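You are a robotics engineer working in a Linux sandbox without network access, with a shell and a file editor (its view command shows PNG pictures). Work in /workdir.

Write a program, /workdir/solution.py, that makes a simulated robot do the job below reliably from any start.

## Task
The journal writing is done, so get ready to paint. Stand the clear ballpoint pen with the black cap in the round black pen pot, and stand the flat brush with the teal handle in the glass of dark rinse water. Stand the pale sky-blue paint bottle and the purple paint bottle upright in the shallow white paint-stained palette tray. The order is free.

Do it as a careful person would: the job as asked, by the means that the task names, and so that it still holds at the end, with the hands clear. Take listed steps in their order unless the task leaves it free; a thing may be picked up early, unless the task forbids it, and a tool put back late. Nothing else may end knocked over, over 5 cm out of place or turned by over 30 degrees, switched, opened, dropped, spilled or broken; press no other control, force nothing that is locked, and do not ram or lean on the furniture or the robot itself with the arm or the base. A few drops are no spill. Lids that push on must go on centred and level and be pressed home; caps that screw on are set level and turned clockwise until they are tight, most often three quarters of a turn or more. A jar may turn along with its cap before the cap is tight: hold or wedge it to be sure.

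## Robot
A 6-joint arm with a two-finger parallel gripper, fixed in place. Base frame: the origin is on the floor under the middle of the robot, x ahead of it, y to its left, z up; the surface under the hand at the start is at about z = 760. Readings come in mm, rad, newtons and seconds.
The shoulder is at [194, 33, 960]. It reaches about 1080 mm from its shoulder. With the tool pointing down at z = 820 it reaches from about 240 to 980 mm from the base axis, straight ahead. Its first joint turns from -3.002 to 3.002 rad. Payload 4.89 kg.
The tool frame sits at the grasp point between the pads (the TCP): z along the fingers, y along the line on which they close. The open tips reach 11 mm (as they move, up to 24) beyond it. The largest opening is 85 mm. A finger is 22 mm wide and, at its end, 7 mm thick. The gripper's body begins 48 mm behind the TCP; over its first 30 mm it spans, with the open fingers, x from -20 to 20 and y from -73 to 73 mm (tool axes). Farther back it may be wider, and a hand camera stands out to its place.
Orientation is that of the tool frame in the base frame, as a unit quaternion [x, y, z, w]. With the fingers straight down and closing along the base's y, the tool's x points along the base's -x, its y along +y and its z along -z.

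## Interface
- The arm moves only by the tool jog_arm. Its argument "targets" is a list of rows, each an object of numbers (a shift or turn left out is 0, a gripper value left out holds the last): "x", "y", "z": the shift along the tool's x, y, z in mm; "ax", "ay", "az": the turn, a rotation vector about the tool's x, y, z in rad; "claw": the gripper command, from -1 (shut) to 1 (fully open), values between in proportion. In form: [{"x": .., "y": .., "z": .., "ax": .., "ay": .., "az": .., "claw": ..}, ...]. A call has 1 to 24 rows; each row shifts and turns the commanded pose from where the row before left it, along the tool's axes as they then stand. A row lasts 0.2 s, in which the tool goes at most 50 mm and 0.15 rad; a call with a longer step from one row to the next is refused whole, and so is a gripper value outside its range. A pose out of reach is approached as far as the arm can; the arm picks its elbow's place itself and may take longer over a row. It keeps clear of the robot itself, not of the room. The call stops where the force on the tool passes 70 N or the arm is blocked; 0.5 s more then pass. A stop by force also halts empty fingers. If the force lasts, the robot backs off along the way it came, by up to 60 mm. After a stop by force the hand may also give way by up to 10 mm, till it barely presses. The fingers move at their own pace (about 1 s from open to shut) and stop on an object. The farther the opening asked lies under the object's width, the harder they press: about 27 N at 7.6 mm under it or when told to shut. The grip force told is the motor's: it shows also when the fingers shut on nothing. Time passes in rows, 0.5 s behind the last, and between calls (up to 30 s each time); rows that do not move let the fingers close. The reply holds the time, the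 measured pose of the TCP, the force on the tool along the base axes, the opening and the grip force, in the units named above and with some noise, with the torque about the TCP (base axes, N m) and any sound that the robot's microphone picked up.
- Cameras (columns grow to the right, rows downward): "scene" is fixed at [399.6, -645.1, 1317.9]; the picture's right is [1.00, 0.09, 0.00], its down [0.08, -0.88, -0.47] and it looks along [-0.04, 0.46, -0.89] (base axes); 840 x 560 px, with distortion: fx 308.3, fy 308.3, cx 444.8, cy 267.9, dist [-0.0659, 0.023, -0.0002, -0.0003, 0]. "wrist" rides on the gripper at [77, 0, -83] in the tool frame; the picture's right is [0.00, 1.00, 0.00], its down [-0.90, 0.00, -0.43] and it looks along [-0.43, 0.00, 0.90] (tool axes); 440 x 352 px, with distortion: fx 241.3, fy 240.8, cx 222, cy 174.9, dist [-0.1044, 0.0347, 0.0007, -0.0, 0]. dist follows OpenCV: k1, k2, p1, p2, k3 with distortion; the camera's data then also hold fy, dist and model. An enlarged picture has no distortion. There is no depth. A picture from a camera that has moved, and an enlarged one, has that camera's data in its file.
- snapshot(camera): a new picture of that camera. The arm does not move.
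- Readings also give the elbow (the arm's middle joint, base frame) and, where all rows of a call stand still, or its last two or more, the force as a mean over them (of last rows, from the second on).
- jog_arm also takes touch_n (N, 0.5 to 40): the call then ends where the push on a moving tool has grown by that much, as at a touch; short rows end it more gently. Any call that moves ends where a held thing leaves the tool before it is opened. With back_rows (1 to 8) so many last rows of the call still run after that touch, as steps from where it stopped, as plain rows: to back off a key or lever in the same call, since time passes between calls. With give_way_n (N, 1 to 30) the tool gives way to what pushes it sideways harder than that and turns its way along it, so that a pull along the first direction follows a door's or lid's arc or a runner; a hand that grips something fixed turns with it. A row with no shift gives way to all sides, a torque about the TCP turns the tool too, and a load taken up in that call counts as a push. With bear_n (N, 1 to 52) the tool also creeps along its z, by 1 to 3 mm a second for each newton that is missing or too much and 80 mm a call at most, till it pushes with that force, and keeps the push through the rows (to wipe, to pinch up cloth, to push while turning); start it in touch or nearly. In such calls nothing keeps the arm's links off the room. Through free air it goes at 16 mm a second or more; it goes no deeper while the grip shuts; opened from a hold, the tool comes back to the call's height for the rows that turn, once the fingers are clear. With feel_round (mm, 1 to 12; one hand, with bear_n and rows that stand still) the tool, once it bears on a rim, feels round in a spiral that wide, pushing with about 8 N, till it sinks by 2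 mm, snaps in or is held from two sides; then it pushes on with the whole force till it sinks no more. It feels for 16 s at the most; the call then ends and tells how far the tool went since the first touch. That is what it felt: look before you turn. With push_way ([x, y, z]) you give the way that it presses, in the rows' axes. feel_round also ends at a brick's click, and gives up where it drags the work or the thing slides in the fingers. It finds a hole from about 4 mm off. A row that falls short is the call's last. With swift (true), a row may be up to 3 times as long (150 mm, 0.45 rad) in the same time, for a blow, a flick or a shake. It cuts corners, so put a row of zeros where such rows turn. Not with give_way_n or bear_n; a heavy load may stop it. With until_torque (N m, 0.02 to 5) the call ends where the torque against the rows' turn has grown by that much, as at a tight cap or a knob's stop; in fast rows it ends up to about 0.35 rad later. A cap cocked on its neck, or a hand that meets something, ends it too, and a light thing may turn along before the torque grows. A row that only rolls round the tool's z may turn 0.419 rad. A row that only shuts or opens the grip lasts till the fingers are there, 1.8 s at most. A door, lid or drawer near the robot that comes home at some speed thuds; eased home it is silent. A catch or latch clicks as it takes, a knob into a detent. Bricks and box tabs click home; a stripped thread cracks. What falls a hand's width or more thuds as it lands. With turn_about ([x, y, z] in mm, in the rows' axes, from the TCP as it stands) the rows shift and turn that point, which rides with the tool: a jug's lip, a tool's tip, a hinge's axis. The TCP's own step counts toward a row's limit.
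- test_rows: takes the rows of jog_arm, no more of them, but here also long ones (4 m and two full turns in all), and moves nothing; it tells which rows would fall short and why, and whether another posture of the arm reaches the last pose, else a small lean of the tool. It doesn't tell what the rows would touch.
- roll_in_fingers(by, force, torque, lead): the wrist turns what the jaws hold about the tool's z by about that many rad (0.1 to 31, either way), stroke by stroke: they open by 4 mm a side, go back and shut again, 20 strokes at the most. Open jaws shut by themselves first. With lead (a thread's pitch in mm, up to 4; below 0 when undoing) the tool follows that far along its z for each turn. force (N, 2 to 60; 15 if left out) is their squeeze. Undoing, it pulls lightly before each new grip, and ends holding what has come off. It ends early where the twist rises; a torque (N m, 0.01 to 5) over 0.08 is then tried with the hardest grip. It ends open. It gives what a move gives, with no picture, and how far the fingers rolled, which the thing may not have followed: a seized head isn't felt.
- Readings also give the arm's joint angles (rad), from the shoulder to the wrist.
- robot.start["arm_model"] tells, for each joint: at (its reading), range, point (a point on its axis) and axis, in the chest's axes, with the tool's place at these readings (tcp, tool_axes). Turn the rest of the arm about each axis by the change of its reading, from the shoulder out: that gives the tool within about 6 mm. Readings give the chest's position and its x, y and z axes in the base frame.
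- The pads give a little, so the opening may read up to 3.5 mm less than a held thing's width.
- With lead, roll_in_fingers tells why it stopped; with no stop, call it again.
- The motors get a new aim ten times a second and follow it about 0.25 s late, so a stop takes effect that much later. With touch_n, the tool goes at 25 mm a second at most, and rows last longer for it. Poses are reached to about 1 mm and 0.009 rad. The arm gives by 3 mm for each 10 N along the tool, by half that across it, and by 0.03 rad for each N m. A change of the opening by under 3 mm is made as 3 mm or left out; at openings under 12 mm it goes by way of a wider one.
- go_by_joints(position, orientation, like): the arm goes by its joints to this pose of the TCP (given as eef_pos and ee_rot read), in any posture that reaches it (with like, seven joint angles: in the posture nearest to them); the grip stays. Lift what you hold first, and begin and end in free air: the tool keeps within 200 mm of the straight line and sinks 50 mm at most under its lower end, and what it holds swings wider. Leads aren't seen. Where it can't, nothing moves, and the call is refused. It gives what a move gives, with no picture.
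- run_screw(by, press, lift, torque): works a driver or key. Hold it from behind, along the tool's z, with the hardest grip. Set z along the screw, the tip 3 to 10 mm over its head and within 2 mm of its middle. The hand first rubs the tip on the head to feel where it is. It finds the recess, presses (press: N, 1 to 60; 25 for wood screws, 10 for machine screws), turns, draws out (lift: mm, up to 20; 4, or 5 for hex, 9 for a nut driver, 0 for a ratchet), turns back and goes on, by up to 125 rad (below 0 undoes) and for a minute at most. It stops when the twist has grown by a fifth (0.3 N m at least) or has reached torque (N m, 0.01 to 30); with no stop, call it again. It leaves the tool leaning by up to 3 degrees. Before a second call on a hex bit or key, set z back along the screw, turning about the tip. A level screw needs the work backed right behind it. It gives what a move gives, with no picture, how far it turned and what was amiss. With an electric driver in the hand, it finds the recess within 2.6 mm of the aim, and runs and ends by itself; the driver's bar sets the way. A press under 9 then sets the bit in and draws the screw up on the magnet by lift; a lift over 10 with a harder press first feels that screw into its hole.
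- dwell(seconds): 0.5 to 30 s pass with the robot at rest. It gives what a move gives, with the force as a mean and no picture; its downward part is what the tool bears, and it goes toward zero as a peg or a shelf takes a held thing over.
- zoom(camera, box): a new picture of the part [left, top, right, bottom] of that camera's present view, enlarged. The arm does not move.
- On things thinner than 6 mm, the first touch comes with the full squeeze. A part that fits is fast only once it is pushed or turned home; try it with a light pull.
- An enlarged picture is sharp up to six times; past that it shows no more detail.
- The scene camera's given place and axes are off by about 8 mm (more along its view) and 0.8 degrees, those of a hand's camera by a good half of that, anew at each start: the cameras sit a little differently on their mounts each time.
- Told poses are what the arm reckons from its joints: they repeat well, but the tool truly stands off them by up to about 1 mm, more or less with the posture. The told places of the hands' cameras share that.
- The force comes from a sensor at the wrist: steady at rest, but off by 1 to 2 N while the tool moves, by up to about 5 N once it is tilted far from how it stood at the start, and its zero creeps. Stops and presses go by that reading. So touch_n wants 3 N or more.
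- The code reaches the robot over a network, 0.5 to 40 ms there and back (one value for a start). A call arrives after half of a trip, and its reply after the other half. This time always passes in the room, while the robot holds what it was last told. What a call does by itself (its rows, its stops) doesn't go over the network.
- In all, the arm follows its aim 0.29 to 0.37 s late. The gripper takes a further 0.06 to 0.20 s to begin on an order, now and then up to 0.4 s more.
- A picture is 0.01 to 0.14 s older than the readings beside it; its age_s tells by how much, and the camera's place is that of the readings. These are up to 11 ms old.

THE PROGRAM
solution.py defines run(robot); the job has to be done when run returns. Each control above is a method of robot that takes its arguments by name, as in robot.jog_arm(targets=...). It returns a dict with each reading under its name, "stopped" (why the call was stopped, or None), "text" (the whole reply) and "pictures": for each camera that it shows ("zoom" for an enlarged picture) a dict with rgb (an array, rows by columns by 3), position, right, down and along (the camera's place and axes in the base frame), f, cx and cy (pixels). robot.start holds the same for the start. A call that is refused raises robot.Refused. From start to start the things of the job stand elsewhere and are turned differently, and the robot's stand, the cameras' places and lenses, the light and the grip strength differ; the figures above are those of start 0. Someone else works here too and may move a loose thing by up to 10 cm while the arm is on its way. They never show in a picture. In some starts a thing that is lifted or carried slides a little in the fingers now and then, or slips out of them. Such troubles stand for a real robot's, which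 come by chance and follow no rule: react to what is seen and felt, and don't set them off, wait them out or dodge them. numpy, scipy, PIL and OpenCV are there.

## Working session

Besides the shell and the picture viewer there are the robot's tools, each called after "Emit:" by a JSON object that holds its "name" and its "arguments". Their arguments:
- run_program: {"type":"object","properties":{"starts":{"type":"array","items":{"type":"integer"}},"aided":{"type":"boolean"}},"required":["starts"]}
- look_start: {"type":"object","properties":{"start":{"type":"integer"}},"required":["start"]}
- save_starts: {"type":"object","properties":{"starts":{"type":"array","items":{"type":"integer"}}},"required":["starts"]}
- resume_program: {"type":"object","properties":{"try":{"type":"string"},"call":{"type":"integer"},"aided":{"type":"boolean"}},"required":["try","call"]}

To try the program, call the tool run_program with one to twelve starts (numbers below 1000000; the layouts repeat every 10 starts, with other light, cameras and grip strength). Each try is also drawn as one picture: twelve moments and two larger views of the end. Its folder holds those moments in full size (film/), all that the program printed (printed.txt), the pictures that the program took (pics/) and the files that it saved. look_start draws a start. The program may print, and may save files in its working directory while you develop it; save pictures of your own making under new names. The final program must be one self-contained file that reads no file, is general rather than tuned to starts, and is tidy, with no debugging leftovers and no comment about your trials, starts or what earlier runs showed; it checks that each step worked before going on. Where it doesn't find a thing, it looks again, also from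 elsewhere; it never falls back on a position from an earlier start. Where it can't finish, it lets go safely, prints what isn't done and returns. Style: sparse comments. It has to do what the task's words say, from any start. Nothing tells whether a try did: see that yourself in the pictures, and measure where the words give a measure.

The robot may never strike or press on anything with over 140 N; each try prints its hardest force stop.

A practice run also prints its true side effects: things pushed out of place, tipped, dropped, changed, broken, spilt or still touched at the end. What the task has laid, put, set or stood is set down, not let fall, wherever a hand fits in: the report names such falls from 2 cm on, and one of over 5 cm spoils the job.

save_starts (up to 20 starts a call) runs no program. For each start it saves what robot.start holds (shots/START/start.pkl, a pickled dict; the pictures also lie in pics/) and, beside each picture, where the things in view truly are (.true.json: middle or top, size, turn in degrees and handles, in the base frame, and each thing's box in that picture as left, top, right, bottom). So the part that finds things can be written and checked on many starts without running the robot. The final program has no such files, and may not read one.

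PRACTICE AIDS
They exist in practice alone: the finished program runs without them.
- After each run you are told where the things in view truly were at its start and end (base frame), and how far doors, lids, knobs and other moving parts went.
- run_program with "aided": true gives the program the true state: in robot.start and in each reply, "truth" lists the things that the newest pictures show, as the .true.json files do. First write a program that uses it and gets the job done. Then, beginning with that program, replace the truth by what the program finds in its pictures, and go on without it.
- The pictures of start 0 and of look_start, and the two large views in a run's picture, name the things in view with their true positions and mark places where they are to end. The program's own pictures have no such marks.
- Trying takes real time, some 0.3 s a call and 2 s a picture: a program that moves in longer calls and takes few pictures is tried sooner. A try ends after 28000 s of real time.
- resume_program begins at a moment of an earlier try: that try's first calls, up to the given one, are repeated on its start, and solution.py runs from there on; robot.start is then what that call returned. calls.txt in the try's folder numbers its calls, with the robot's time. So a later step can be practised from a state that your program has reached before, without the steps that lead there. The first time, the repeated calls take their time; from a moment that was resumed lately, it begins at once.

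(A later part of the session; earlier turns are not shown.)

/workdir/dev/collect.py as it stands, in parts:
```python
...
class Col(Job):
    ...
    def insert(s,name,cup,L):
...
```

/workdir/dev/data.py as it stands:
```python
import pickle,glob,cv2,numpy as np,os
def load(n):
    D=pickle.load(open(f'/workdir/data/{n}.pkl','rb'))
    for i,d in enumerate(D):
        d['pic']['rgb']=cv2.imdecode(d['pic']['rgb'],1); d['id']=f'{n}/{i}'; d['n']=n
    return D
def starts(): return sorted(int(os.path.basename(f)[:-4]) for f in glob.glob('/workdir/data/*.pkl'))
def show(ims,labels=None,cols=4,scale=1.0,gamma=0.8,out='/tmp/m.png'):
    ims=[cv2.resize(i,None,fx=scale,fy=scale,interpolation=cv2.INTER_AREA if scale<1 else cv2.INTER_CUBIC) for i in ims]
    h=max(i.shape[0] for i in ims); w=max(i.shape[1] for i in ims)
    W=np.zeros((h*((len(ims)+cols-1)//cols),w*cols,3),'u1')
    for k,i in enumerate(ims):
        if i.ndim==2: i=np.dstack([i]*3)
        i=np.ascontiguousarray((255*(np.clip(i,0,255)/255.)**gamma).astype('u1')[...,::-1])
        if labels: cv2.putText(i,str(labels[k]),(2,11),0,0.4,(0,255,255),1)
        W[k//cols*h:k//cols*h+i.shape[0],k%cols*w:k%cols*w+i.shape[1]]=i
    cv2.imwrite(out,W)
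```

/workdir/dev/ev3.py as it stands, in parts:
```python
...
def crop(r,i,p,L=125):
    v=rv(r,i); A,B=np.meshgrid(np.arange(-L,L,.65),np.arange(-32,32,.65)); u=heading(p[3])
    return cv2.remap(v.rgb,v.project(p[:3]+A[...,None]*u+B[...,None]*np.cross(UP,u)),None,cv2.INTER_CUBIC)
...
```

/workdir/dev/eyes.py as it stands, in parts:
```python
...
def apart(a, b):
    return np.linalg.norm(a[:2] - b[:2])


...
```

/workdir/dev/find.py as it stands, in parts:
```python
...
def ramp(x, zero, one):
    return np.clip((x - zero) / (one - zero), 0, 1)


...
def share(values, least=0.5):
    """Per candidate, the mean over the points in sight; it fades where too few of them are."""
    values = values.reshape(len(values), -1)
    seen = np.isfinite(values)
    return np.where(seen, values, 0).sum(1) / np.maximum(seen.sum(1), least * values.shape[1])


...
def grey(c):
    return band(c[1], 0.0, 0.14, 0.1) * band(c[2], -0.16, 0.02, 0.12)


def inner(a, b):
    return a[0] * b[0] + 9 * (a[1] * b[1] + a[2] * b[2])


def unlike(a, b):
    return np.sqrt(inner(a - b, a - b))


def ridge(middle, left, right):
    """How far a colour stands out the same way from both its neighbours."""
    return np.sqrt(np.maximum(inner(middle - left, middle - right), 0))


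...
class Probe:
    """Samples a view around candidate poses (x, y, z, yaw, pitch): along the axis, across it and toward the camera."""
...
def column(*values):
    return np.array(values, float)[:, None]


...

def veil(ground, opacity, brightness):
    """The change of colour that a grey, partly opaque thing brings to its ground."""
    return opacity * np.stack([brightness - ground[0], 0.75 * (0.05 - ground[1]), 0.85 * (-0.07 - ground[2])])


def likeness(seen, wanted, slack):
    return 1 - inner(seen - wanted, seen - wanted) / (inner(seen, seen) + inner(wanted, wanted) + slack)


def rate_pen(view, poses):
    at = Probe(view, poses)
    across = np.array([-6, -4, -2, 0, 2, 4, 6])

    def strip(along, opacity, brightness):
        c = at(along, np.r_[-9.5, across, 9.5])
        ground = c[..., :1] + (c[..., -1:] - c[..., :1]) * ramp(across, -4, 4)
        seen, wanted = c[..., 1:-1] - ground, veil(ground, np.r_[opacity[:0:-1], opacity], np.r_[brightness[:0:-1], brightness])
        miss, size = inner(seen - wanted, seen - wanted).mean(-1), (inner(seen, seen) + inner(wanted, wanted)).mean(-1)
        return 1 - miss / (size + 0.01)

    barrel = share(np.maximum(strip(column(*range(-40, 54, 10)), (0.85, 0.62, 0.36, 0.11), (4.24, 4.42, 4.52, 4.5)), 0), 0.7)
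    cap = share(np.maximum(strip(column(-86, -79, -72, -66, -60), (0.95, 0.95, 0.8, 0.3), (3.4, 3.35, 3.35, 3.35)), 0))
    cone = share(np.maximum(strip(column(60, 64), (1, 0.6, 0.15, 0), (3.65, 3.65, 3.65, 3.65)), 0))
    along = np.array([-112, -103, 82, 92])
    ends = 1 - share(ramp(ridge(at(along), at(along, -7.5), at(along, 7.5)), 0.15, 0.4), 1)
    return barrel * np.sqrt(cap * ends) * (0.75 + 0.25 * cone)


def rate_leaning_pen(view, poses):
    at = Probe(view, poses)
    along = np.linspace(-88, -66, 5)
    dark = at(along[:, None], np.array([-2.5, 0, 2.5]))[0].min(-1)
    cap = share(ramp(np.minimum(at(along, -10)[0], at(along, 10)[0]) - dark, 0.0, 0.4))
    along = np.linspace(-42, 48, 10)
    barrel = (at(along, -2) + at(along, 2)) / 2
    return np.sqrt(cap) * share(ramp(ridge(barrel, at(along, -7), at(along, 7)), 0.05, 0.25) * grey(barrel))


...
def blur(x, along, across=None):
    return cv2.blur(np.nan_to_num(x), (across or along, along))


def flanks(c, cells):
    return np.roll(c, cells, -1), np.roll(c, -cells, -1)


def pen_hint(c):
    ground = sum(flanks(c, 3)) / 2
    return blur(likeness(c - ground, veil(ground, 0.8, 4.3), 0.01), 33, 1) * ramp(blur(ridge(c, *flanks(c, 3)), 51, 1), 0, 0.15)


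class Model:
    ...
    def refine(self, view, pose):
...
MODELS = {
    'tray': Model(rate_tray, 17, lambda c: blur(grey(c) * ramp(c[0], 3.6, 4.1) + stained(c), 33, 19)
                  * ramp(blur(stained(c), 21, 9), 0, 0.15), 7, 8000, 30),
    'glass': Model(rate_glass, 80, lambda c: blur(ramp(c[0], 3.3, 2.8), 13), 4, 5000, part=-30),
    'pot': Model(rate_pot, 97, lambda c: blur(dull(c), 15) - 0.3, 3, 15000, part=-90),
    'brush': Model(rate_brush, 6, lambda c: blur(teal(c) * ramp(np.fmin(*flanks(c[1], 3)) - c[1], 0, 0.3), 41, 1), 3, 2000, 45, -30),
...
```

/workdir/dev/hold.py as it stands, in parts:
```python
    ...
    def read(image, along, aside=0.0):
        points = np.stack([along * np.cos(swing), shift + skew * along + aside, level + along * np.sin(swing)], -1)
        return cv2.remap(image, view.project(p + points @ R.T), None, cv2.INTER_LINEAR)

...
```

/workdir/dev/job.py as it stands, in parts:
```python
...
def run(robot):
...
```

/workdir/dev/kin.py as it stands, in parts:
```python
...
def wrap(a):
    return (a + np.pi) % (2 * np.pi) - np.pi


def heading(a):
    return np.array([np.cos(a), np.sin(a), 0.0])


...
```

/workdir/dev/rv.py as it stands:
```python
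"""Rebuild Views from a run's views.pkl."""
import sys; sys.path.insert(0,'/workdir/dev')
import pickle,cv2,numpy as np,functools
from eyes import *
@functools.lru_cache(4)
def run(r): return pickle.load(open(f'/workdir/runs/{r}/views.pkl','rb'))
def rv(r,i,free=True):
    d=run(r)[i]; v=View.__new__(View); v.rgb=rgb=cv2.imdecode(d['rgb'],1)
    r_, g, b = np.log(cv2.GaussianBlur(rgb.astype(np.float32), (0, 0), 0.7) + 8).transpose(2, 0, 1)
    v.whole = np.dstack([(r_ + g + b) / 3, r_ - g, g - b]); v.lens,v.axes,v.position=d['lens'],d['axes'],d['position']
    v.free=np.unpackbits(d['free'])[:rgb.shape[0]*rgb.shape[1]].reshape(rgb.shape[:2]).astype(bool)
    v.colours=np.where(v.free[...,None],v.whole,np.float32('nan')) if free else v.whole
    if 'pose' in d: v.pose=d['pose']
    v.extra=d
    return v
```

View /tmp/m.png

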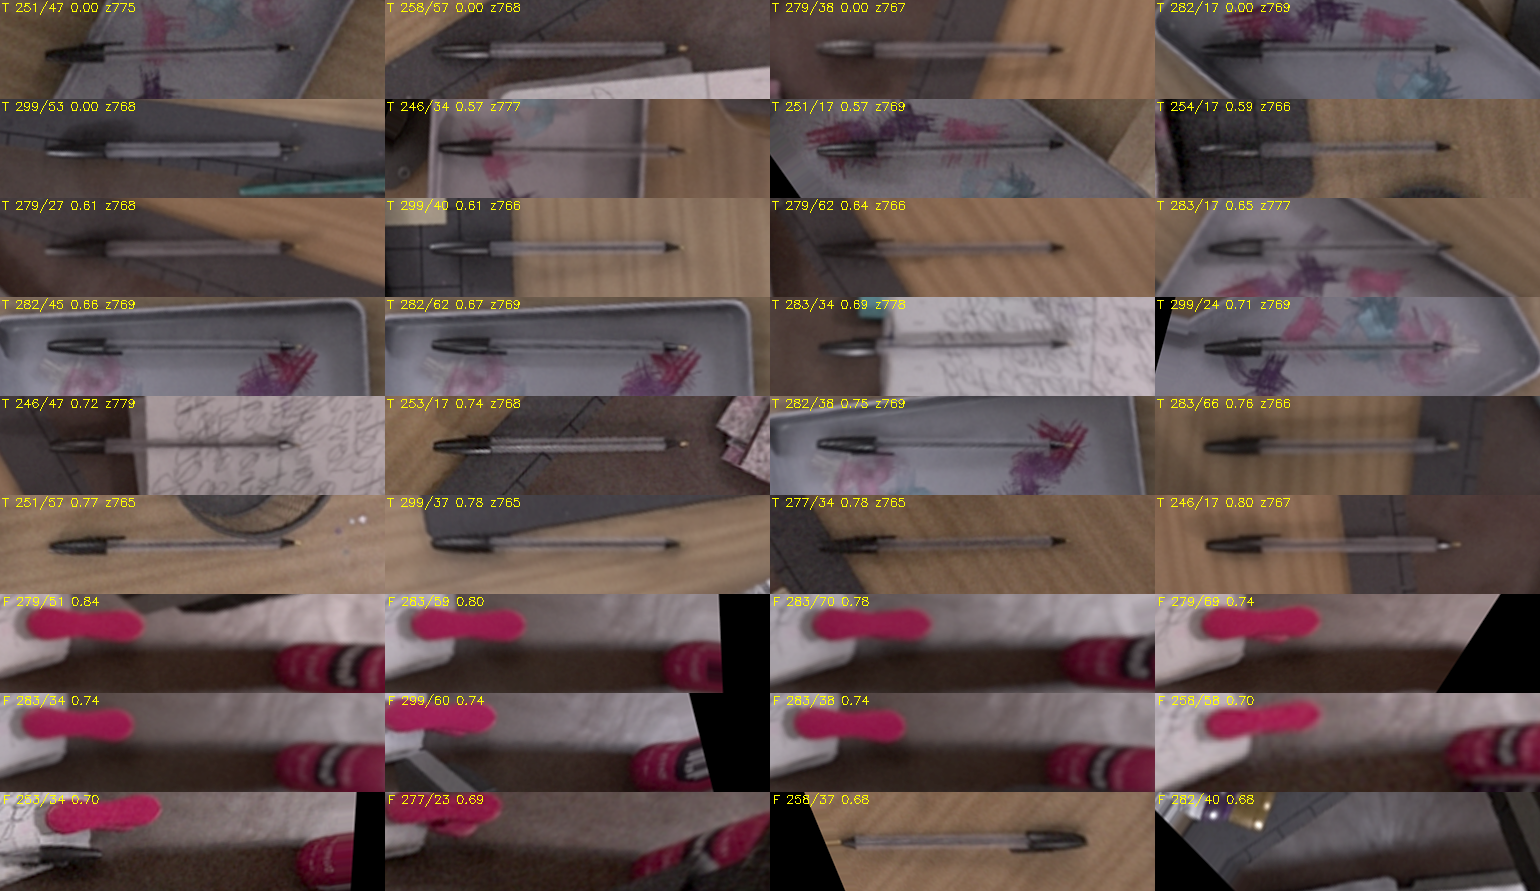

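```bash
cd /workdir/dev; cat > pen_tune.py <<'E'
"""Patches around true and false pen poses, for tuning the rating offline."""
import sys; sys.path.insert(0,'/workdir/dev')
from ev3 import *
def collect():
    R=pickle.load(open('/tmp/ev3_pen.pkl','rb'))
    try: N=pickle.load(open('/tmp/pen_neg.pkl','rb'))
    except Exception: N=[]
    N+=[(r['r'],r['i'],r['fp'][1]) for r in sorted(R,key=lambda r:-r['fp'][0])[:110] if r['fp'][1] is not None]
    pickle.dump(N,open('/tmp/pen_neg.pkl','wb')); return N
def job(a):
    r,i,p=a; v=rv(r,i); m=MODELS['pen']; return m.refine(v,np.r_[p[:2],m.height,p[3],0])
if __name__=='__main__':
    N=collect() if 'add' in sys.argv else pickle.load(open('/tmp/pen_neg.pkl','rb'))
    Pz=pickle.load(open('/tmp/pen_poses.pkl','rb'))
    with mp.Pool(2) as P: a=P.map(job,Pz,8); b=P.map(job,N,8)
    # flipped truths
    with mp.Pool(2) as P: c=P.map(job,[(r,i,np.r_[p[:3]-20*heading(p[3]),p[3]+np.pi,0]) for r,i,p in Pz],8)
    sa,sb,sc=(np.array([x[0] for x in z]) for z in (a,b,c))
    print('true',np.percentile(sa,[0,2,5,10,20,50]).round(2),'false',np.percentile(sb,[50,90,97,99,100]).round(2),'flip',np.percentile(sc,[50,90,100]).round(2),'margin',np.percentile(sa-sc,[0,5,50]).round(2))
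    E=np.array([[(x[1]-p)[:3]@heading(p[3]),(x[1]-p)[:3]@heading(p[3]+np.pi/2),np.degrees(wrap(x[1][3]-p[3]))] for x,(r,i,p) in zip(a,Pz)])
    print('err',E.mean(0).round(1),np.percentile(np.abs(E),[50,95,100],0).T.round(1).tolist())
    ims=[];L=[]
    for k in np.argsort(sa)[:16]: ims.append(crop(*Pz[k][:2],a[k][1])); L.append(f'T {Pz[k][0][-3:]}/{Pz[k][1]} {sa[k]:.2f}')
    for k in np.argsort(-sb)[:16]: ims.append(crop(*N[k][:2],b[k][1])); L.append(f'F {N[k][0][-3:]}/{N[k][1]} {sb[k]:.2f}')
    show(ims,L,4,1,0.75)
E
export OMP_NUM_THREADS=1 OPENBLAS_NUM_THREADS=1; rm -f /tmp/pen_neg.pkl; time python pen_tune.py add
python - <<'E'
s=open('/workdir/dev/find.py').read()
s=s.replace('''        miss, size = inner(seen - wanted, seen - wanted).mean(-1), (inner(seen, seen) + inner(wanted, wanted)).mean(-1)
        return 1 - miss / (size + 0.01)
''','''        step = unlike(c[..., 0], c[..., -1])
        return (2 * inner(seen, wanted).mean(-1) + 0.004) / ((inner(seen, seen) + inner(wanted, wanted)).mean(-1) + 0.15 * step ** 2 + 0.008)
''')
open('/workdir/dev/find.py','w').write(s)
E
python pen_tune.py
```

```text
true [0.29 0.56 0.57 0.59 0.63 0.8 ] false [0.62 0.68 0.74 0.8  0.84] flip [0.52 0.62 0.66] margin [-0.05  0.04  0.27]
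err [-2.5 -0.   0.2] [[2.8, 5.8, 8.9], [0.5, 2.6, 5.0], [0.2, 3.3, 4.2]]
true [0.16 0.31 0.37 0.41 0.52 0.72] false [0.34 0.61 0.62 0.65 0.67] flip [0.49 0.6  0.65] margin [-0.04 -0.    0.24]
err [-2.3 -0.2  0.2] [[2.8, 5.7, 7.2], [0.5, 2.6, 4.9], [0.2, 3.3, 3.9]]
real	0m13.819s
user	0m23.490s
sys	0m1.221s
```

View /tmp/m.png

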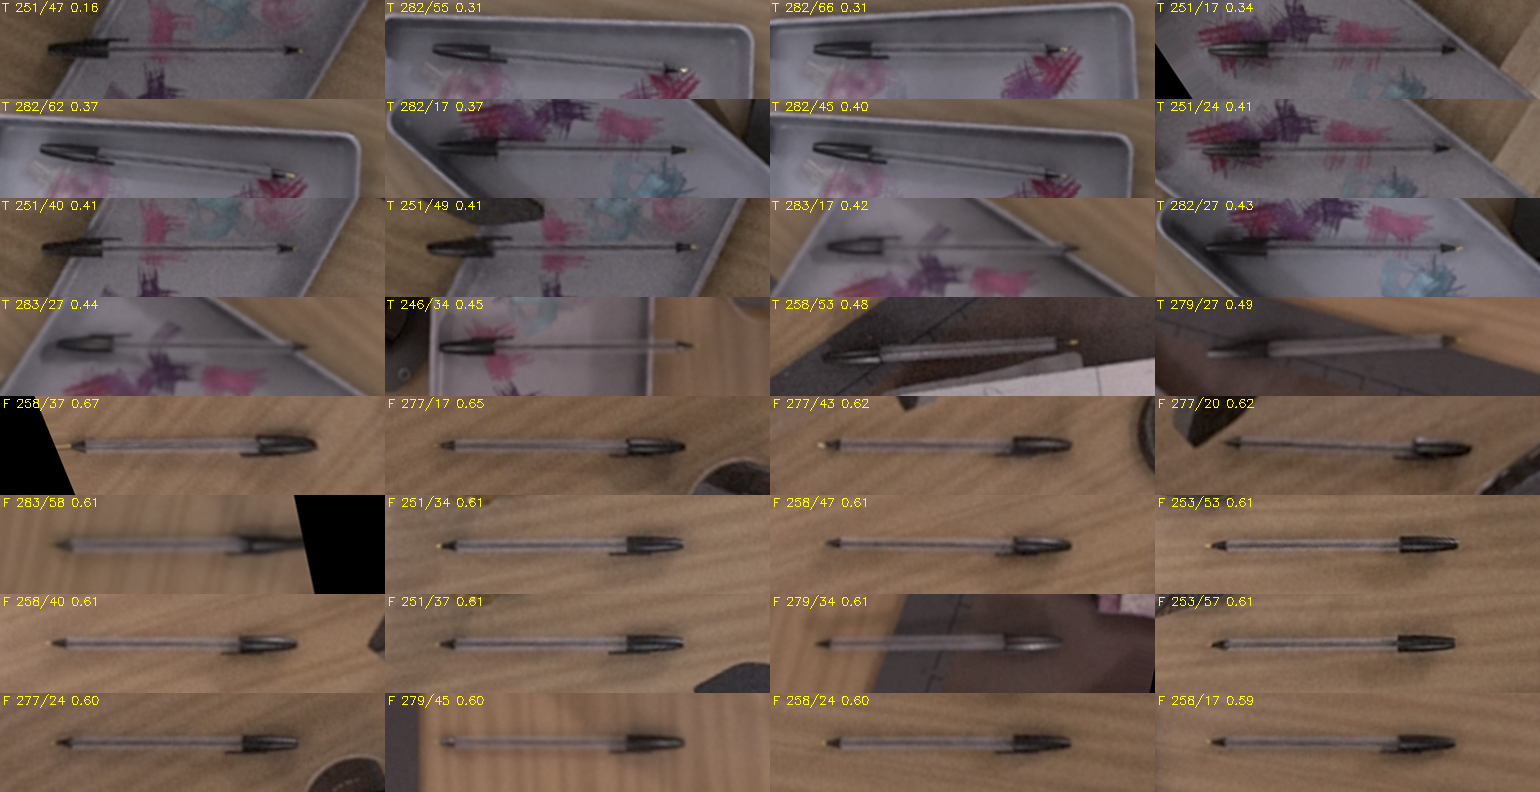

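```bash
cd /workdir/dev; cat > pen_opt.py <<'E'
import sys; sys.path.insert(0,'/workdir/dev')
from ev3 import *
from scipy.optimize import minimize
np.set_printoptions(precision=2,suppress=True,linewidth=200)
Pz=pickle.load(open('/tmp/pen_poses.pkl','rb'))
AC=np.array([-9.5,-6,-4,-2,0,2,4,6,9.5])
def prof(along):
    return np.array([Probe(rv(r,i),p[None])(column(*along),AC)[:,0] for r,i,p in Pz]).transpose(1,0,2,3)
for nm,al in dict(barrel=range(-40,54,10),cap=(-86,-79,-72,-66,-60),cone=(60,64)).items():
    c=prof(al); g=c[...,:1]+(c[...,-1:]-c[...,:1])*ramp(AC[1:-1],-4,4); o=c[...,1:-1]
    flat=unlike(c[...,0],c[...,-1])<0.25
    print(nm)
    for k in range(4):
        oo=(o[...,3+k]+o[...,3-k])[:,flat]/2; gg=(g[...,3+k]+g[...,3-k])[:,flat]/2
        bins=[(3,3.6),(3.6,3.9),(3.9,4.2),(4.2,4.45),(4.45,4.7),(4.7,5.3)]
        print(' ',2*k,[f'{gg[0][m].mean():.2f}->{oo[0][m].mean():.2f}±{oo[0][m].std():.2f}' for a,b in bins for m in [(gg[0]>a)&(gg[0]<b)] if m.sum()>3])
E
python pen_opt.py
```

```text
barrel
  0 ['3.48->4.16±0.06', '3.75->4.26±0.12', '4.13->4.14±0.07', '4.34->4.23±0.10', '4.51->4.31±0.08', '5.01->4.44±0.11']
  2 ['3.48->4.15±0.05', '3.75->4.25±0.08', '4.13->4.22±0.06', '4.34->4.35±0.09', '4.51->4.46±0.06', '5.01->4.70±0.15']
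  4 ['3.48->3.94±0.08', '3.75->4.09±0.07', '4.13->4.23±0.05', '4.34->4.37±0.08', '4.51->4.52±0.05', '5.01->4.87±0.15']
  6 ['3.48->3.55±0.12', '3.75->3.81±0.12', '4.13->4.15±0.07', '4.34->4.31±0.07', '4.51->4.48±0.05', '5.01->4.92±0.15']
cap
  0 ['3.51->3.64±0.28', '3.77->3.45±0.29', '4.10->3.43±0.20', '4.29->3.62±0.20']
  2 ['3.51->3.66±0.27', '3.77->3.48±0.36', '4.10->3.33±0.17', '4.29->3.54±0.18']
  4 ['3.51->3.43±0.20', '3.77->3.52±0.28', '4.10->3.37±0.19', '4.29->3.60±0.22']
  6 ['3.51->3.39±0.10', '3.77->3.67±0.14', '4.10->3.81±0.16', '4.29->4.01±0.16']
cone
  0 ['3.74->3.77±0.21', '4.35->3.55±0.27', '4.52->3.70±0.18', '4.94->3.75±0.29']
  2 ['3.74->3.68±0.12', '4.35->3.86±0.19', '4.52->4.03±0.16', '4.94->4.21±0.16']
  4 ['3.74->3.67±0.06', '4.35->4.19±0.09', '4.52->4.38±0.08', '4.94->4.72±0.17']
  6 ['3.74->3.71±0.07', '4.35->4.27±0.08', '4.52->4.47±0.06', '4.94->4.87±0.17']
```

```bash
cd /workdir/dev; python - <<'E'
s=open('/workdir/dev/find.py').read()
a=s.index('def veil('); b=s.index('def rate_leaning_pen')
new='''def veil(ground, opacity, brightness):
    """The change of colour that a grey, partly opaque thing brings to its ground."""
    return opacity * np.stack([brightness - ground[0], 0.75 * (0.05 - ground[1]), 0.85 * (-0.07 - ground[2])])


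def rate_strip(at, along, opacity, brightness):
    """How well a strip shows such a thing, given at 0, 2, 4 and 6 mm from its axis, in somewhat more or less light."""
    across = np.arange(-6, 7, 2)
    opacity, brightness = (np.take(half, np.abs(across) // 2) for half in (opacity, brightness))
    c = at(column(*along), np.r_[-9.5, across, 9.5])
    left, right = c[..., :1], c[..., -1:]
    ground = left + (right - left) * ramp(across, -4, 4)
    seen, wanted = c[..., 1:-1] - ground, veil(ground, opacity, brightness)
    light = share((seen[0] - wanted[0]) * opacity, 0.1) / np.mean(opacity ** 2)
    wanted[0] += opacity * np.clip(light, -LIGHT, LIGHT)[:, None, None]
    size = inner(seen, seen) + inner(wanted, wanted) + EDGE * inner(left - right, left - right)
    return share(np.maximum((2 * inner(seen, wanted).mean(-1) + S0) / (size.mean(-1) + S1), 0), 0.7)

import os
LIGHT,EDGE,S0,S1,CP=eval(os.environ.get('PP','0.12,0.12,0.004,0.006,0.7'))
def rate_pen(view, poses):
    at = Probe(view, poses)
    barrel = rate_strip(at, range(-40, 54, 10), (0.85, 0.65, 0.4, 0.1), (4.18, 4.38, 4.52, 4.45))
    cap = rate_strip(at, (-88, -81, -74, -67, -60), (1, 1, 0.9, 0.35), (3.5, 3.45, 3.4, 3.3))
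    cone = rate_strip(at, (60, 64), (1, 0.65, 0.2, 0.05), (3.65, 3.65, 3.65, 3.65))
    along = np.array([-112, -103, 80, 90])
    ends = 1 - share(ramp(ridge(at(along), at(along, -7.5), at(along, 7.5)), 0.15, 0.4), 1)
    return barrel * cap ** CP * np.sqrt(ends) * (0.75 + 0.25 * cone)


'''
s=s[:a]+new+s[b:]
s=s.replace('''    return blur(likeness(c - ground, veil(ground, 0.8, 4.3), 0.01), 33, 1) * ramp(blur(ridge(c, *flanks(c, 3)), 51, 1), 0, 0.15)
''','''    seen, wanted = c - ground, veil(ground, 0.8, 4.2)
    return blur(2 * inner(seen, wanted) / (inner(seen, seen) + inner(wanted, wanted) + 0.01), 33, 1)
''')
open('/workdir/dev/find.py','w').write(s)
s=open('pen_tune.py').read()
s=s.replace("    print('true'","    isflip=np.array([ (lambda t: t is not None and apart(t,x[1])<45 and abs(wrap(t[3]-x[1][3]))>2.6)(run(r)[i]['truth'].get('pen')) for x,(r,i,p) in zip(b,N)]); sb=np.where(isflip,0,sb)\n    print('true'")
open('pen_tune.py','w').write(s)
E
export OMP_NUM_THREADS=1 OPENBLAS_NUM_THREADS=1
for p in 0.12,0.12,0.004,0.006,0.7 0.2,0.12,0.004,0.006,0.7 0.12,0.06,0.004,0.006,0.7 0.12,0.12,0.008,0.01,0.7 0.12,0.12,0.002,0.003,0.7 0.12,0.12,0.004,0.006,0.5; do echo $p; PP=$p python pen_tune.py; done
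```

```text
0.12,0.12,0.004,0.006,0.7
true [0.38 0.4  0.44 0.5  0.55 0.71] false [0.36 0.45 0.51 0.53 0.53] flip [0.46 0.57 0.62] margin [-0.02  0.08  0.25]
err [-1.4 -0.   0.1] [[2.0, 4.4, 6.0], [0.5, 2.5, 4.7], [0.2, 3.5, 6.2]]
0.2,0.12,0.004,0.006,0.7
true [0.38 0.4  0.48 0.51 0.57 0.71] false [0.37 0.45 0.51 0.52 0.53] flip [0.49 0.59 0.65] margin [-0.03  0.09  0.25]
err [-1.4 -0.   0.1] [[2.1, 4.6, 6.4], [0.5, 2.5, 4.7], [0.2, 3.5, 6.4]]
0.12,0.06,0.004,0.006,0.7
true [0.43 0.46 0.5  0.56 0.59 0.74] false [0.46 0.53 0.55 0.56 0.56] flip [0.47 0.57 0.63] margin [-0.01  0.08  0.26]
err [-1.5  0.   0.1] [[2.1, 4.3, 5.8], [0.4, 2.5, 4.8], [0.2, 3.4, 6.3]]
0.12,0.12,0.008,0.01,0.7
true [0.4  0.44 0.47 0.52 0.57 0.71] false [0.37 0.45 0.51 0.53 0.54] flip [0.47 0.57 0.63] margin [-0.01  0.08  0.26]
err [-1.5 -0.   0.1] [[2.0, 4.4, 5.9], [0.4, 2.5, 4.7], [0.2, 3.4, 6.2]]
0.12,0.12,0.002,0.003,0.7
true [0.37 0.39 0.44 0.5  0.55 0.71] false [0.36 0.45 0.51 0.53 0.53] flip [0.46 0.57 0.62] margin [-0.02  0.07  0.26]
err [-1.5 -0.   0.1] [[2.0, 4.8, 6.0], [0.5, 2.5, 4.7], [0.2, 3.4, 6.3]]
0.12,0.12,0.004,0.006,0.5
true [0.4  0.41 0.49 0.53 0.59 0.75] false [0.39 0.49 0.54 0.55 0.56] flip [0.52 0.63 0.68] margin [0.03 0.07 0.23]
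err [-1.7 -0.   0.1] [[2.3, 5.9, 10.9], [0.5, 2.7, 4.7], [0.2, 3.4, 5.9]]
```

View /tmp/m.png

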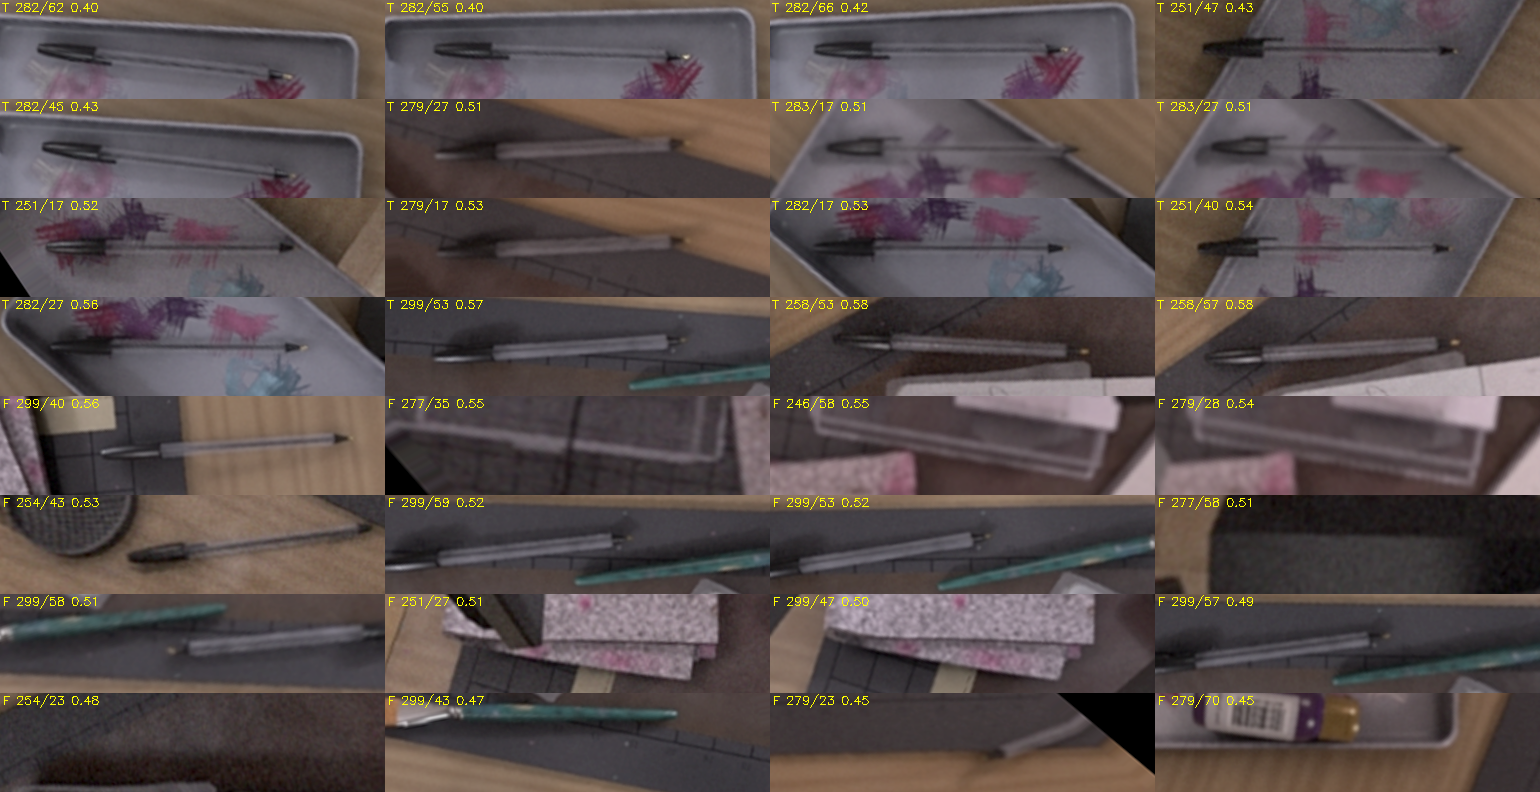

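```bash
cd /workdir/dev; python - <<'E'
s=open('/workdir/dev/find.py').read()
a=s.index('def rate_strip('); b=s.index('def rate_leaning_pen')
new='''def rate_strip(at, along, opacity, brightness, core, slack):
    """How well a strip shows such a thing, given at 0, 2, 4 and 6 mm from its axis, with a darker or lighter core."""
    across = np.arange(-6, 7, 2)
    opacity, brightness = (np.take(half, np.abs(across) // 2) for half in (opacity, brightness))
    c = at(column(*along), np.r_[-9.5, across, 9.5])
    left, right = c[..., :1], c[..., -1:]
    ground = left + (right - left) * ramp(across, -4, 4)
    seen, wanted = c[..., 1:-1] - ground, veil(ground, opacity, brightness)
    for shape, limits in ((opacity, (-LIGHT, LIGHT)), (np.exp(-across ** 2 / 4), core)):
        wanted[0] += shape * np.clip(share((seen[0] - wanted[0]) * shape, 0.1) / np.mean(shape ** 2), *limits)[:, None, None]
    size = inner(seen, seen) + inner(wanted, wanted) + EDGE * inner(left - right, left - right)
    return share(np.maximum((2 * inner(seen, wanted).mean(-1) + S0 * slack) / (size.mean(-1) + slack), 0), 0.7)

import os
LIGHT,EDGE,S0,S1,S2,CP,CORE,BR=eval(os.environ.get('PP','0.12,0.12,0.7,0.006,0.05,0.7,0.25,1'))
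def rate_pen(view, poses):
    at = Probe(view, poses)
    barrel = rate_strip(at, range(-40, 54, 10), (0.85, 0.65, 0.4, 0.1), (4.22, 4.38, 4.52, 4.45), (-CORE, 0), S1)
    cap = rate_strip(at, (-88, -81, -74, -67, -60), (1, 1, 0.9, 0.35), (3.4, 3.4, 3.4, 3.3), (0, 0.5), S2)
    cone = rate_strip(at, (60, 64), (1, 0.65, 0.2, 0.05), (3.65, 3.65, 3.65, 3.65), (0, 0), S2/3)
    along = np.array([-112, -103, 80, 90])
    ends = 1 - share(ramp(ridge(at(along), at(along, -7.5), at(along, 7.5)), 0.15, 0.4), 1)
    return barrel**BR * cap ** CP * np.sqrt(ends) * (0.75 + 0.25 * cone)


'''
s=s[:a]+new+s[b:]
open('/workdir/dev/find.py','w').write(s)
E
export OMP_NUM_THREADS=1 OPENBLAS_NUM_THREADS=1
for p in 0.12,0.12,0.7,0.006,0.05,0.7,0.25,1 0.12,0.12,0.7,0.006,0.1,1,0.25,1 0.12,0.12,0.5,0.006,0.05,0.7,0.4,1 0.12,0.08,0.7,0.003,0.05,0.7,0.4,1 0.2,0.12,0.7,0.006,0.05,0.7,0.4,1; do echo $p; PP=$p python pen_tune.py; done
```

```text
0.12,0.12,0.7,0.006,0.05,0.7,0.25,1
true [0.38 0.43 0.49 0.53 0.58 0.72] false [0.37 0.45 0.51 0.53 0.53] flip [0.5  0.59 0.65] margin [0.02 0.08 0.23]
err [-1.5  0.  -0. ] [[2.1, 5.9, 7.4], [0.5, 2.7, 4.7], [0.3, 3.4, 6.1]]
0.12,0.12,0.7,0.006,0.1,1,0.25,1
true [0.37 0.38 0.44 0.48 0.54 0.65] false [0.33 0.41 0.47 0.49 0.51] flip [0.46 0.52 0.59] margin [0.   0.09 0.25]
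err [-1.4  0.  -0. ] [[1.8, 5.6, 9.2], [0.5, 2.5, 4.7], [0.3, 3.6, 6.0]]
0.12,0.12,0.5,0.006,0.05,0.7,0.4,1
true [0.36 0.37 0.47 0.51 0.55 0.7 ] false [0.36 0.45 0.5  0.52 0.52] flip [0.49 0.59 0.63] margin [-0.01  0.06  0.23]
err [-1.4  0.   0. ] [[2.0, 5.2, 7.0], [0.5, 2.5, 4.7], [0.3, 3.3, 6.0]]
0.12,0.08,0.7,0.003,0.05,0.7,0.4,1
true [0.41 0.45 0.51 0.55 0.59 0.73] false [0.43 0.52 0.54 0.55 0.55] flip [0.51 0.6  0.66] margin [0.02 0.09 0.24]
err [-1.5  0.1 -0. ] [[2.1, 5.8, 7.6], [0.5, 2.7, 4.7], [0.2, 3.4, 5.9]]
0.2,0.12,0.7,0.006,0.05,0.7,0.4,1
true [0.39 0.43 0.49 0.54 0.58 0.72] false [0.37 0.46 0.51 0.54 0.62] flip [0.52 0.61 0.69] margin [0.01 0.06 0.21]
err [-1.6  0.  -0. ] [[2.1, 5.9, 10.4], [0.5, 2.6, 4.7], [0.3, 3.4, 6.2]]
```

```bash
cd /workdir/dev; cat > /tmp/dbg.py <<'E'
import sys; sys.path.insert(0,'/workdir/dev')
from ev3 import *
np.set_printoptions(precision=2,suppress=True,linewidth=200)
Pz=pickle.load(open('/tmp/pen_poses.pkl','rb'))
ims=[];L=[]
for r,i,p in Pz:
    if (r[-3:],i) in (('282',62),('299',53),('258',53),('251',47)):
        v=rv(r,i); m=MODELS['pen']; s,q=m.refine(v,np.r_[p[:2],m.height,p[3],0])
        print(r,i,p,q,s,rate_pen(v,p[None]), run(r)[i]['truth']['pen'])
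        for z in (p,q):
            at=Probe(v,z[None]); print(rate_strip(at, range(-40, 54, 10), (0.85, 0.65, 0.4, 0.1), (4.22, 4.38, 4.52, 4.45), (-CORE, 0), S1),rate_strip(at, (-88, -81, -74, -67, -60), (1, 1, 0.9, 0.35), (3.4, 3.4, 3.4, 3.3), (0, 0.5), S2))
            ims.append(crop(r,i,z)); L.append(r[-3:])
        print(Probe(v,p[None])(column(*range(-40,54,10)),np.r_[-9.5,np.arange(-6,7,2),9.5])[:,0].mean(1))
show(ims,L,2,1,0.75)
E
python /tmp/dbg.py
```

```text
026_start251 47 [579.67 -52.84 775.    -2.82   0.  ] [580.37 -53.41 768.    -2.83   0.  ] 0.5142939707185551 [0.47] [576.   -53.   775.    -2.78  -0.12]
[0.59] [0.79]
[0.63] [0.8]
[[ 4.22  4.2   4.24  4.09  3.97  4.25  4.28  4.26  4.31]
 [ 0.11  0.13  0.12  0.11  0.1   0.09  0.11  0.11  0.08]
 [-0.12 -0.11 -0.1  -0.09 -0.09 -0.08 -0.1  -0.1  -0.09]]
029_start258 53 [ 632.62 -117.1   768.     -0.98    0.  ] [ 631.08 -109.83  768.     -1.08    0.  ] 0.5467753910558388 [0.47] [ 634.   -116.    768.     -1.02   -0.01]
[0.79] [0.63]
[0.88] [0.61]
[[ 3.46  3.51  3.74  3.99  4.16  4.21  4.08  3.77  3.44]
 [ 0.22  0.2   0.17  0.13  0.12  0.12  0.14  0.19  0.27]
 [ 0.03  0.02 -0.   -0.03 -0.04 -0.05 -0.05 -0.03  0.03]]
029_start282 62 [499.13 180.91 769.     1.28   0.  ] [504.66 183.27 768.     1.23   0.  ] 0.3845328882613482 [0.19] [494.   183.   769.     1.34  -0.01]
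[0.27] [0.88]
[0.56] [0.8]
[[ 4.17  4.23  4.22  4.23  4.28  4.3   4.3   4.31  4.37]
 [ 0.04  0.04  0.04  0.04  0.04  0.04  0.04  0.04  0.03]
 [-0.09 -0.09 -0.09 -0.09 -0.1  -0.1  -0.1  -0.1  -0.1 ]]
029_start299 53 [553.46 105.86 768.    -1.67   0.  ] [553.75 107.33 768.    -1.65   0.  ] 0.5823889404963137 [0.54] [554.   106.   768.    -1.7   -0.01]
[0.81] [0.65]
[0.79] [0.82]
[[ 3.85  3.74  3.92  4.2   4.3   4.36  4.33  4.06  3.79]
 [ 0.06  0.07  0.06  0.05  0.04  0.04  0.05  0.05  0.06]
 [-0.1  -0.11 -0.11 -0.1  -0.1  -0.11 -0.11 -0.11 -0.1 ]]
```

View /tmp/m.png

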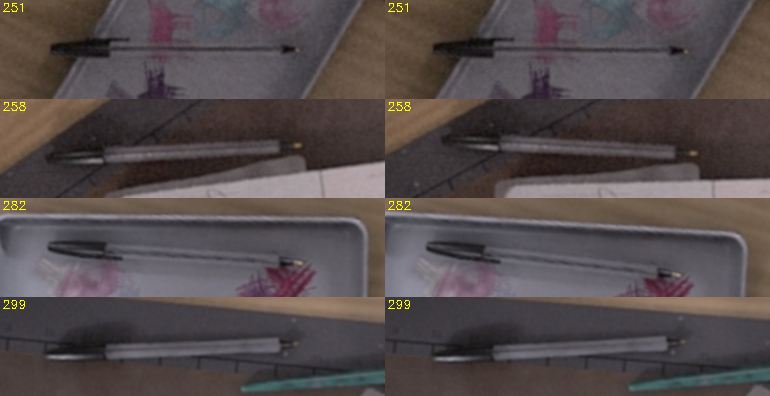

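```bash
cd /workdir/dev; python - <<'E'
import pickle,sys
sys.path.insert(0,'/workdir/dev')
from ev3 import *
Pz=pickle.load(open('/tmp/pen_poses.pkl','rb'))
pickle.dump([(r,i,np.r_[run(r)[i]['truth']['pen'][:4],0]) for r,i,p in Pz],open('/tmp/pen_poses.pkl','wb'))
s=open('/workdir/dev/find.py').read()
s=s.replace('''    return share(np.maximum((2 * inner(seen, wanted).mean(-1) + S0 * slack) / (size.mean(-1) + slack), 0), 0.7)
''','''    match = (2 * inner(seen, wanted).mean(-1) + S0 * slack) / (size.mean(-1) + slack)
    return share(np.maximum(match, 0) ** POW, 0.7)
''').replace('CORE,BR=eval','CORE,BR,POW=eval').replace('(-CORE, 0)','(-CORE, -0.05)').replace('(4.22, 4.38, 4.52, 4.45)','(4.24, 4.38, 4.52, 4.45)')
open('/workdir/dev/find.py','w').write(s)
E
export OMP_NUM_THREADS=1 OPENBLAS_NUM_THREADS=1
for p in 0.12,0.12,0.7,0.006,0.05,0.7,0.25,1,1 0.12,0.12,0.3,0.003,0.03,0.7,0.25,1,1 0.12,0.08,0.5,0.003,0.03,0.35,0.3,0.5,2 0.12,0.08,0.5,0.003,0.03,0.25,0.3,0.5,2 0.12,0.05,0.5,0.003,0.03,0.25,0.3,0.5,3 ; do echo $p; PP=$p python pen_tune.py; done
```

```text
0.12,0.12,0.7,0.006,0.05,0.7,0.25,1,1
true [0.41 0.46 0.5  0.53 0.58 0.71] false [0.37 0.45 0.51 0.52 0.52] flip [0.5  0.59 0.65] margin [0.01 0.08 0.24]
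err [-1.9  0.1 -0.3] [[2.2, 4.8, 8.6], [0.6, 1.9, 2.6], [0.7, 2.8, 4.0]]
0.12,0.12,0.3,0.003,0.03,0.7,0.25,1,1
true [0.36 0.43 0.47 0.5  0.55 0.7 ] false [0.36 0.44 0.49 0.51 0.51] flip [0.48 0.58 0.63] margin [-0.03  0.08  0.24]
err [-1.8  0.1 -0.2] [[2.0, 4.8, 7.0], [0.6, 1.9, 2.6], [0.7, 3.3, 4.0]]
0.12,0.08,0.5,0.003,0.03,0.35,0.3,0.5,2
true [0.4  0.44 0.48 0.53 0.58 0.71] false [0.4  0.49 0.51 0.52 0.53] flip [0.5  0.6  0.65] margin [-0.    0.04  0.21]
err [-2.2  0.1 -0.1] [[2.4, 5.9, 9.7], [0.6, 2.1, 2.9], [0.7, 3.1, 4.0]]
0.12,0.08,0.5,0.003,0.03,0.25,0.3,0.5,2
true [0.41 0.47 0.5  0.56 0.61 0.74] false [0.43 0.51 0.54 0.56 0.56] flip [0.56 0.65 0.69] margin [0.02 0.05 0.18]
err [-2.5  0.1 -0.2] [[2.8, 7.3, 9.5], [0.6, 1.8, 3.0], [0.7, 2.5, 4.0]]
0.12,0.05,0.5,0.003,0.03,0.25,0.3,0.5,3
true [0.34 0.39 0.42 0.46 0.53 0.67] false [0.37 0.45 0.47 0.48 0.49] flip [0.46 0.55 0.6 ] margin [0.02 0.06 0.21]
err [-2.3  0.1 -0.2] [[2.8, 7.3, 9.0], [0.6, 1.8, 2.9], [0.7, 2.9, 4.0]]
```

```bash
cd /workdir/dev; python - <<'E'
s=open('/workdir/dev/find.py').read()
a=s.index('def rate_strip('); b=s.index('def rate_leaning_pen')
new='''def rate_barrel(at):
    """A clear tube round a darker ink core, against whatever lies beside it and in somewhat more or less light."""
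    across = np.arange(-6, 7, 2)
    opacity, brightness = np.array([[0.85, 0.65, 0.4, 0.1], [4.24, 4.38, 4.52, 4.45]])[:, np.abs(across) // 2]
    c = at(column(*range(-40, 54, 10)), np.r_[-9.5, across, 9.5])
    left, right = c[..., :1], c[..., -1:]
    ground = left + (right - left) * ramp(across, -4, 4)
    seen, wanted = c[..., 1:-1] - ground, veil(ground, opacity, brightness)
    for shape, limits in ((opacity, (-LIGHT, LIGHT)), (np.exp(-across ** 2 / 4), (-CORE, -0.05))):
        wanted[0] += shape * np.clip(share((seen[0] - wanted[0]) * shape, 0.1) / np.mean(shape ** 2), *limits)[:, None, None]
    size = inner(seen, seen) + inner(wanted, wanted) + EDGE * inner(left - right, left - right)
    return share(ramp((2 * inner(seen, wanted).mean(-1) + S0 * S1) / (size.mean(-1) + S1), LO, HI), 0.7)

import os
LIGHT,EDGE,S0,S1,CP,CORE,BR,LO,HI=eval(os.environ.get('PP','0.12,0.12,0.5,0.003,0.5,0.3,1,0,1'))
def rate_pen(view, poses):
    at = Probe(view, poses)
    along = np.array([-86, -78, -70, -64, -59])
    cap = at(along[:, None], np.array([-3.5, -1.2, 1.2, 3.5]))
    dark = cap[0].min(-1)
    beside = np.fmin(at(along, -10)[0], at(along, 10)[0])
    broad = ramp(np.sort(cap[0], -1)[..., 2], 4.25, 3.85)
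    black = share(ramp(dark, 4.05, 3.6) * ramp(beside - dark, -0.15, 0.2) * grey(cap.mean(-1)) * (0.3 + 0.7 * broad))
    joint = share(ramp(at(np.array([-53, 54]))[0] - at(np.array([-59, 61]))[0], 0.0, 0.45))
    along = np.array([-112, -103, 80, 90])
    ends = 1 - share(ramp(ridge(at(along), at(along, -7.5), at(along, 7.5)), 0.15, 0.4), 1)
    return rate_barrel(at) ** BR * black ** CP * np.sqrt(ends) * (0.7 + 0.3 * joint)


'''
s=s[:a]+new+s[b:]
open('/workdir/dev/find.py','w').write(s)
E
export OMP_NUM_THREADS=1 OPENBLAS_NUM_THREADS=1
for p in 0.12,0.12,0.5,0.003,0.5,0.3,1,0,1 0.12,0.12,0.5,0.003,0.7,0.3,0.7,0.2,0.95  0.12,0.06,0.5,0.003,0.7,0.3,0.7,0.4,0.95 0.12,0.12,0.7,0.006,0.7,0.3,0.7,0.3,0.9; do echo $p; PP=$p python pen_tune.py; done
```

```text
0.12,0.12,0.5,0.003,0.5,0.3,1,0,1
true [0.19 0.29 0.35 0.43 0.54 0.69] false [0.23 0.44 0.54 0.81 0.85] flip [0.14 0.43 0.81] margin [-0.2  -0.02  0.52]
err [-0.2 -0.  -0.3] [[1.5, 4.0, 14.6], [0.6, 2.0, 2.6], [0.8, 2.0, 2.7]]
0.12,0.12,0.5,0.003,0.7,0.3,0.7,0.2,0.95
true [0.11 0.19 0.25 0.35 0.52 0.69] false [0.19 0.46 0.59 0.82 0.91] flip [0.08 0.38 0.8 ] margin [-0.27 -0.05  0.54]
err [ 0.  -0.  -0.3] [[1.4, 4.4, 23.4], [0.6, 2.1, 2.5], [0.7, 2.2, 4.5]]
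0.12,0.06,0.5,0.003,0.7,0.3,0.7,0.4,0.95
true [0.11 0.19 0.25 0.34 0.5  0.68] false [0.17 0.42 0.56 0.83 0.9 ] flip [0.08 0.37 0.8 ] margin [-0.23 -0.04  0.54]
err [-0.  -0.  -0.3] [[1.5, 4.3, 16.5], [0.6, 2.0, 2.6], [0.7, 2.1, 2.6]]
0.12,0.12,0.7,0.006,0.7,0.3,0.7,0.3,0.9
true [0.11 0.2  0.25 0.36 0.52 0.69] false [0.16 0.45 0.6  0.83 0.95] flip [0.08 0.38 0.81] margin [-0.27 -0.05  0.54]
err [ 0.  -0.  -0.3] [[1.3, 4.2, 21.7], [0.6, 2.2, 2.5], [0.8, 2.1, 3.6]]
```

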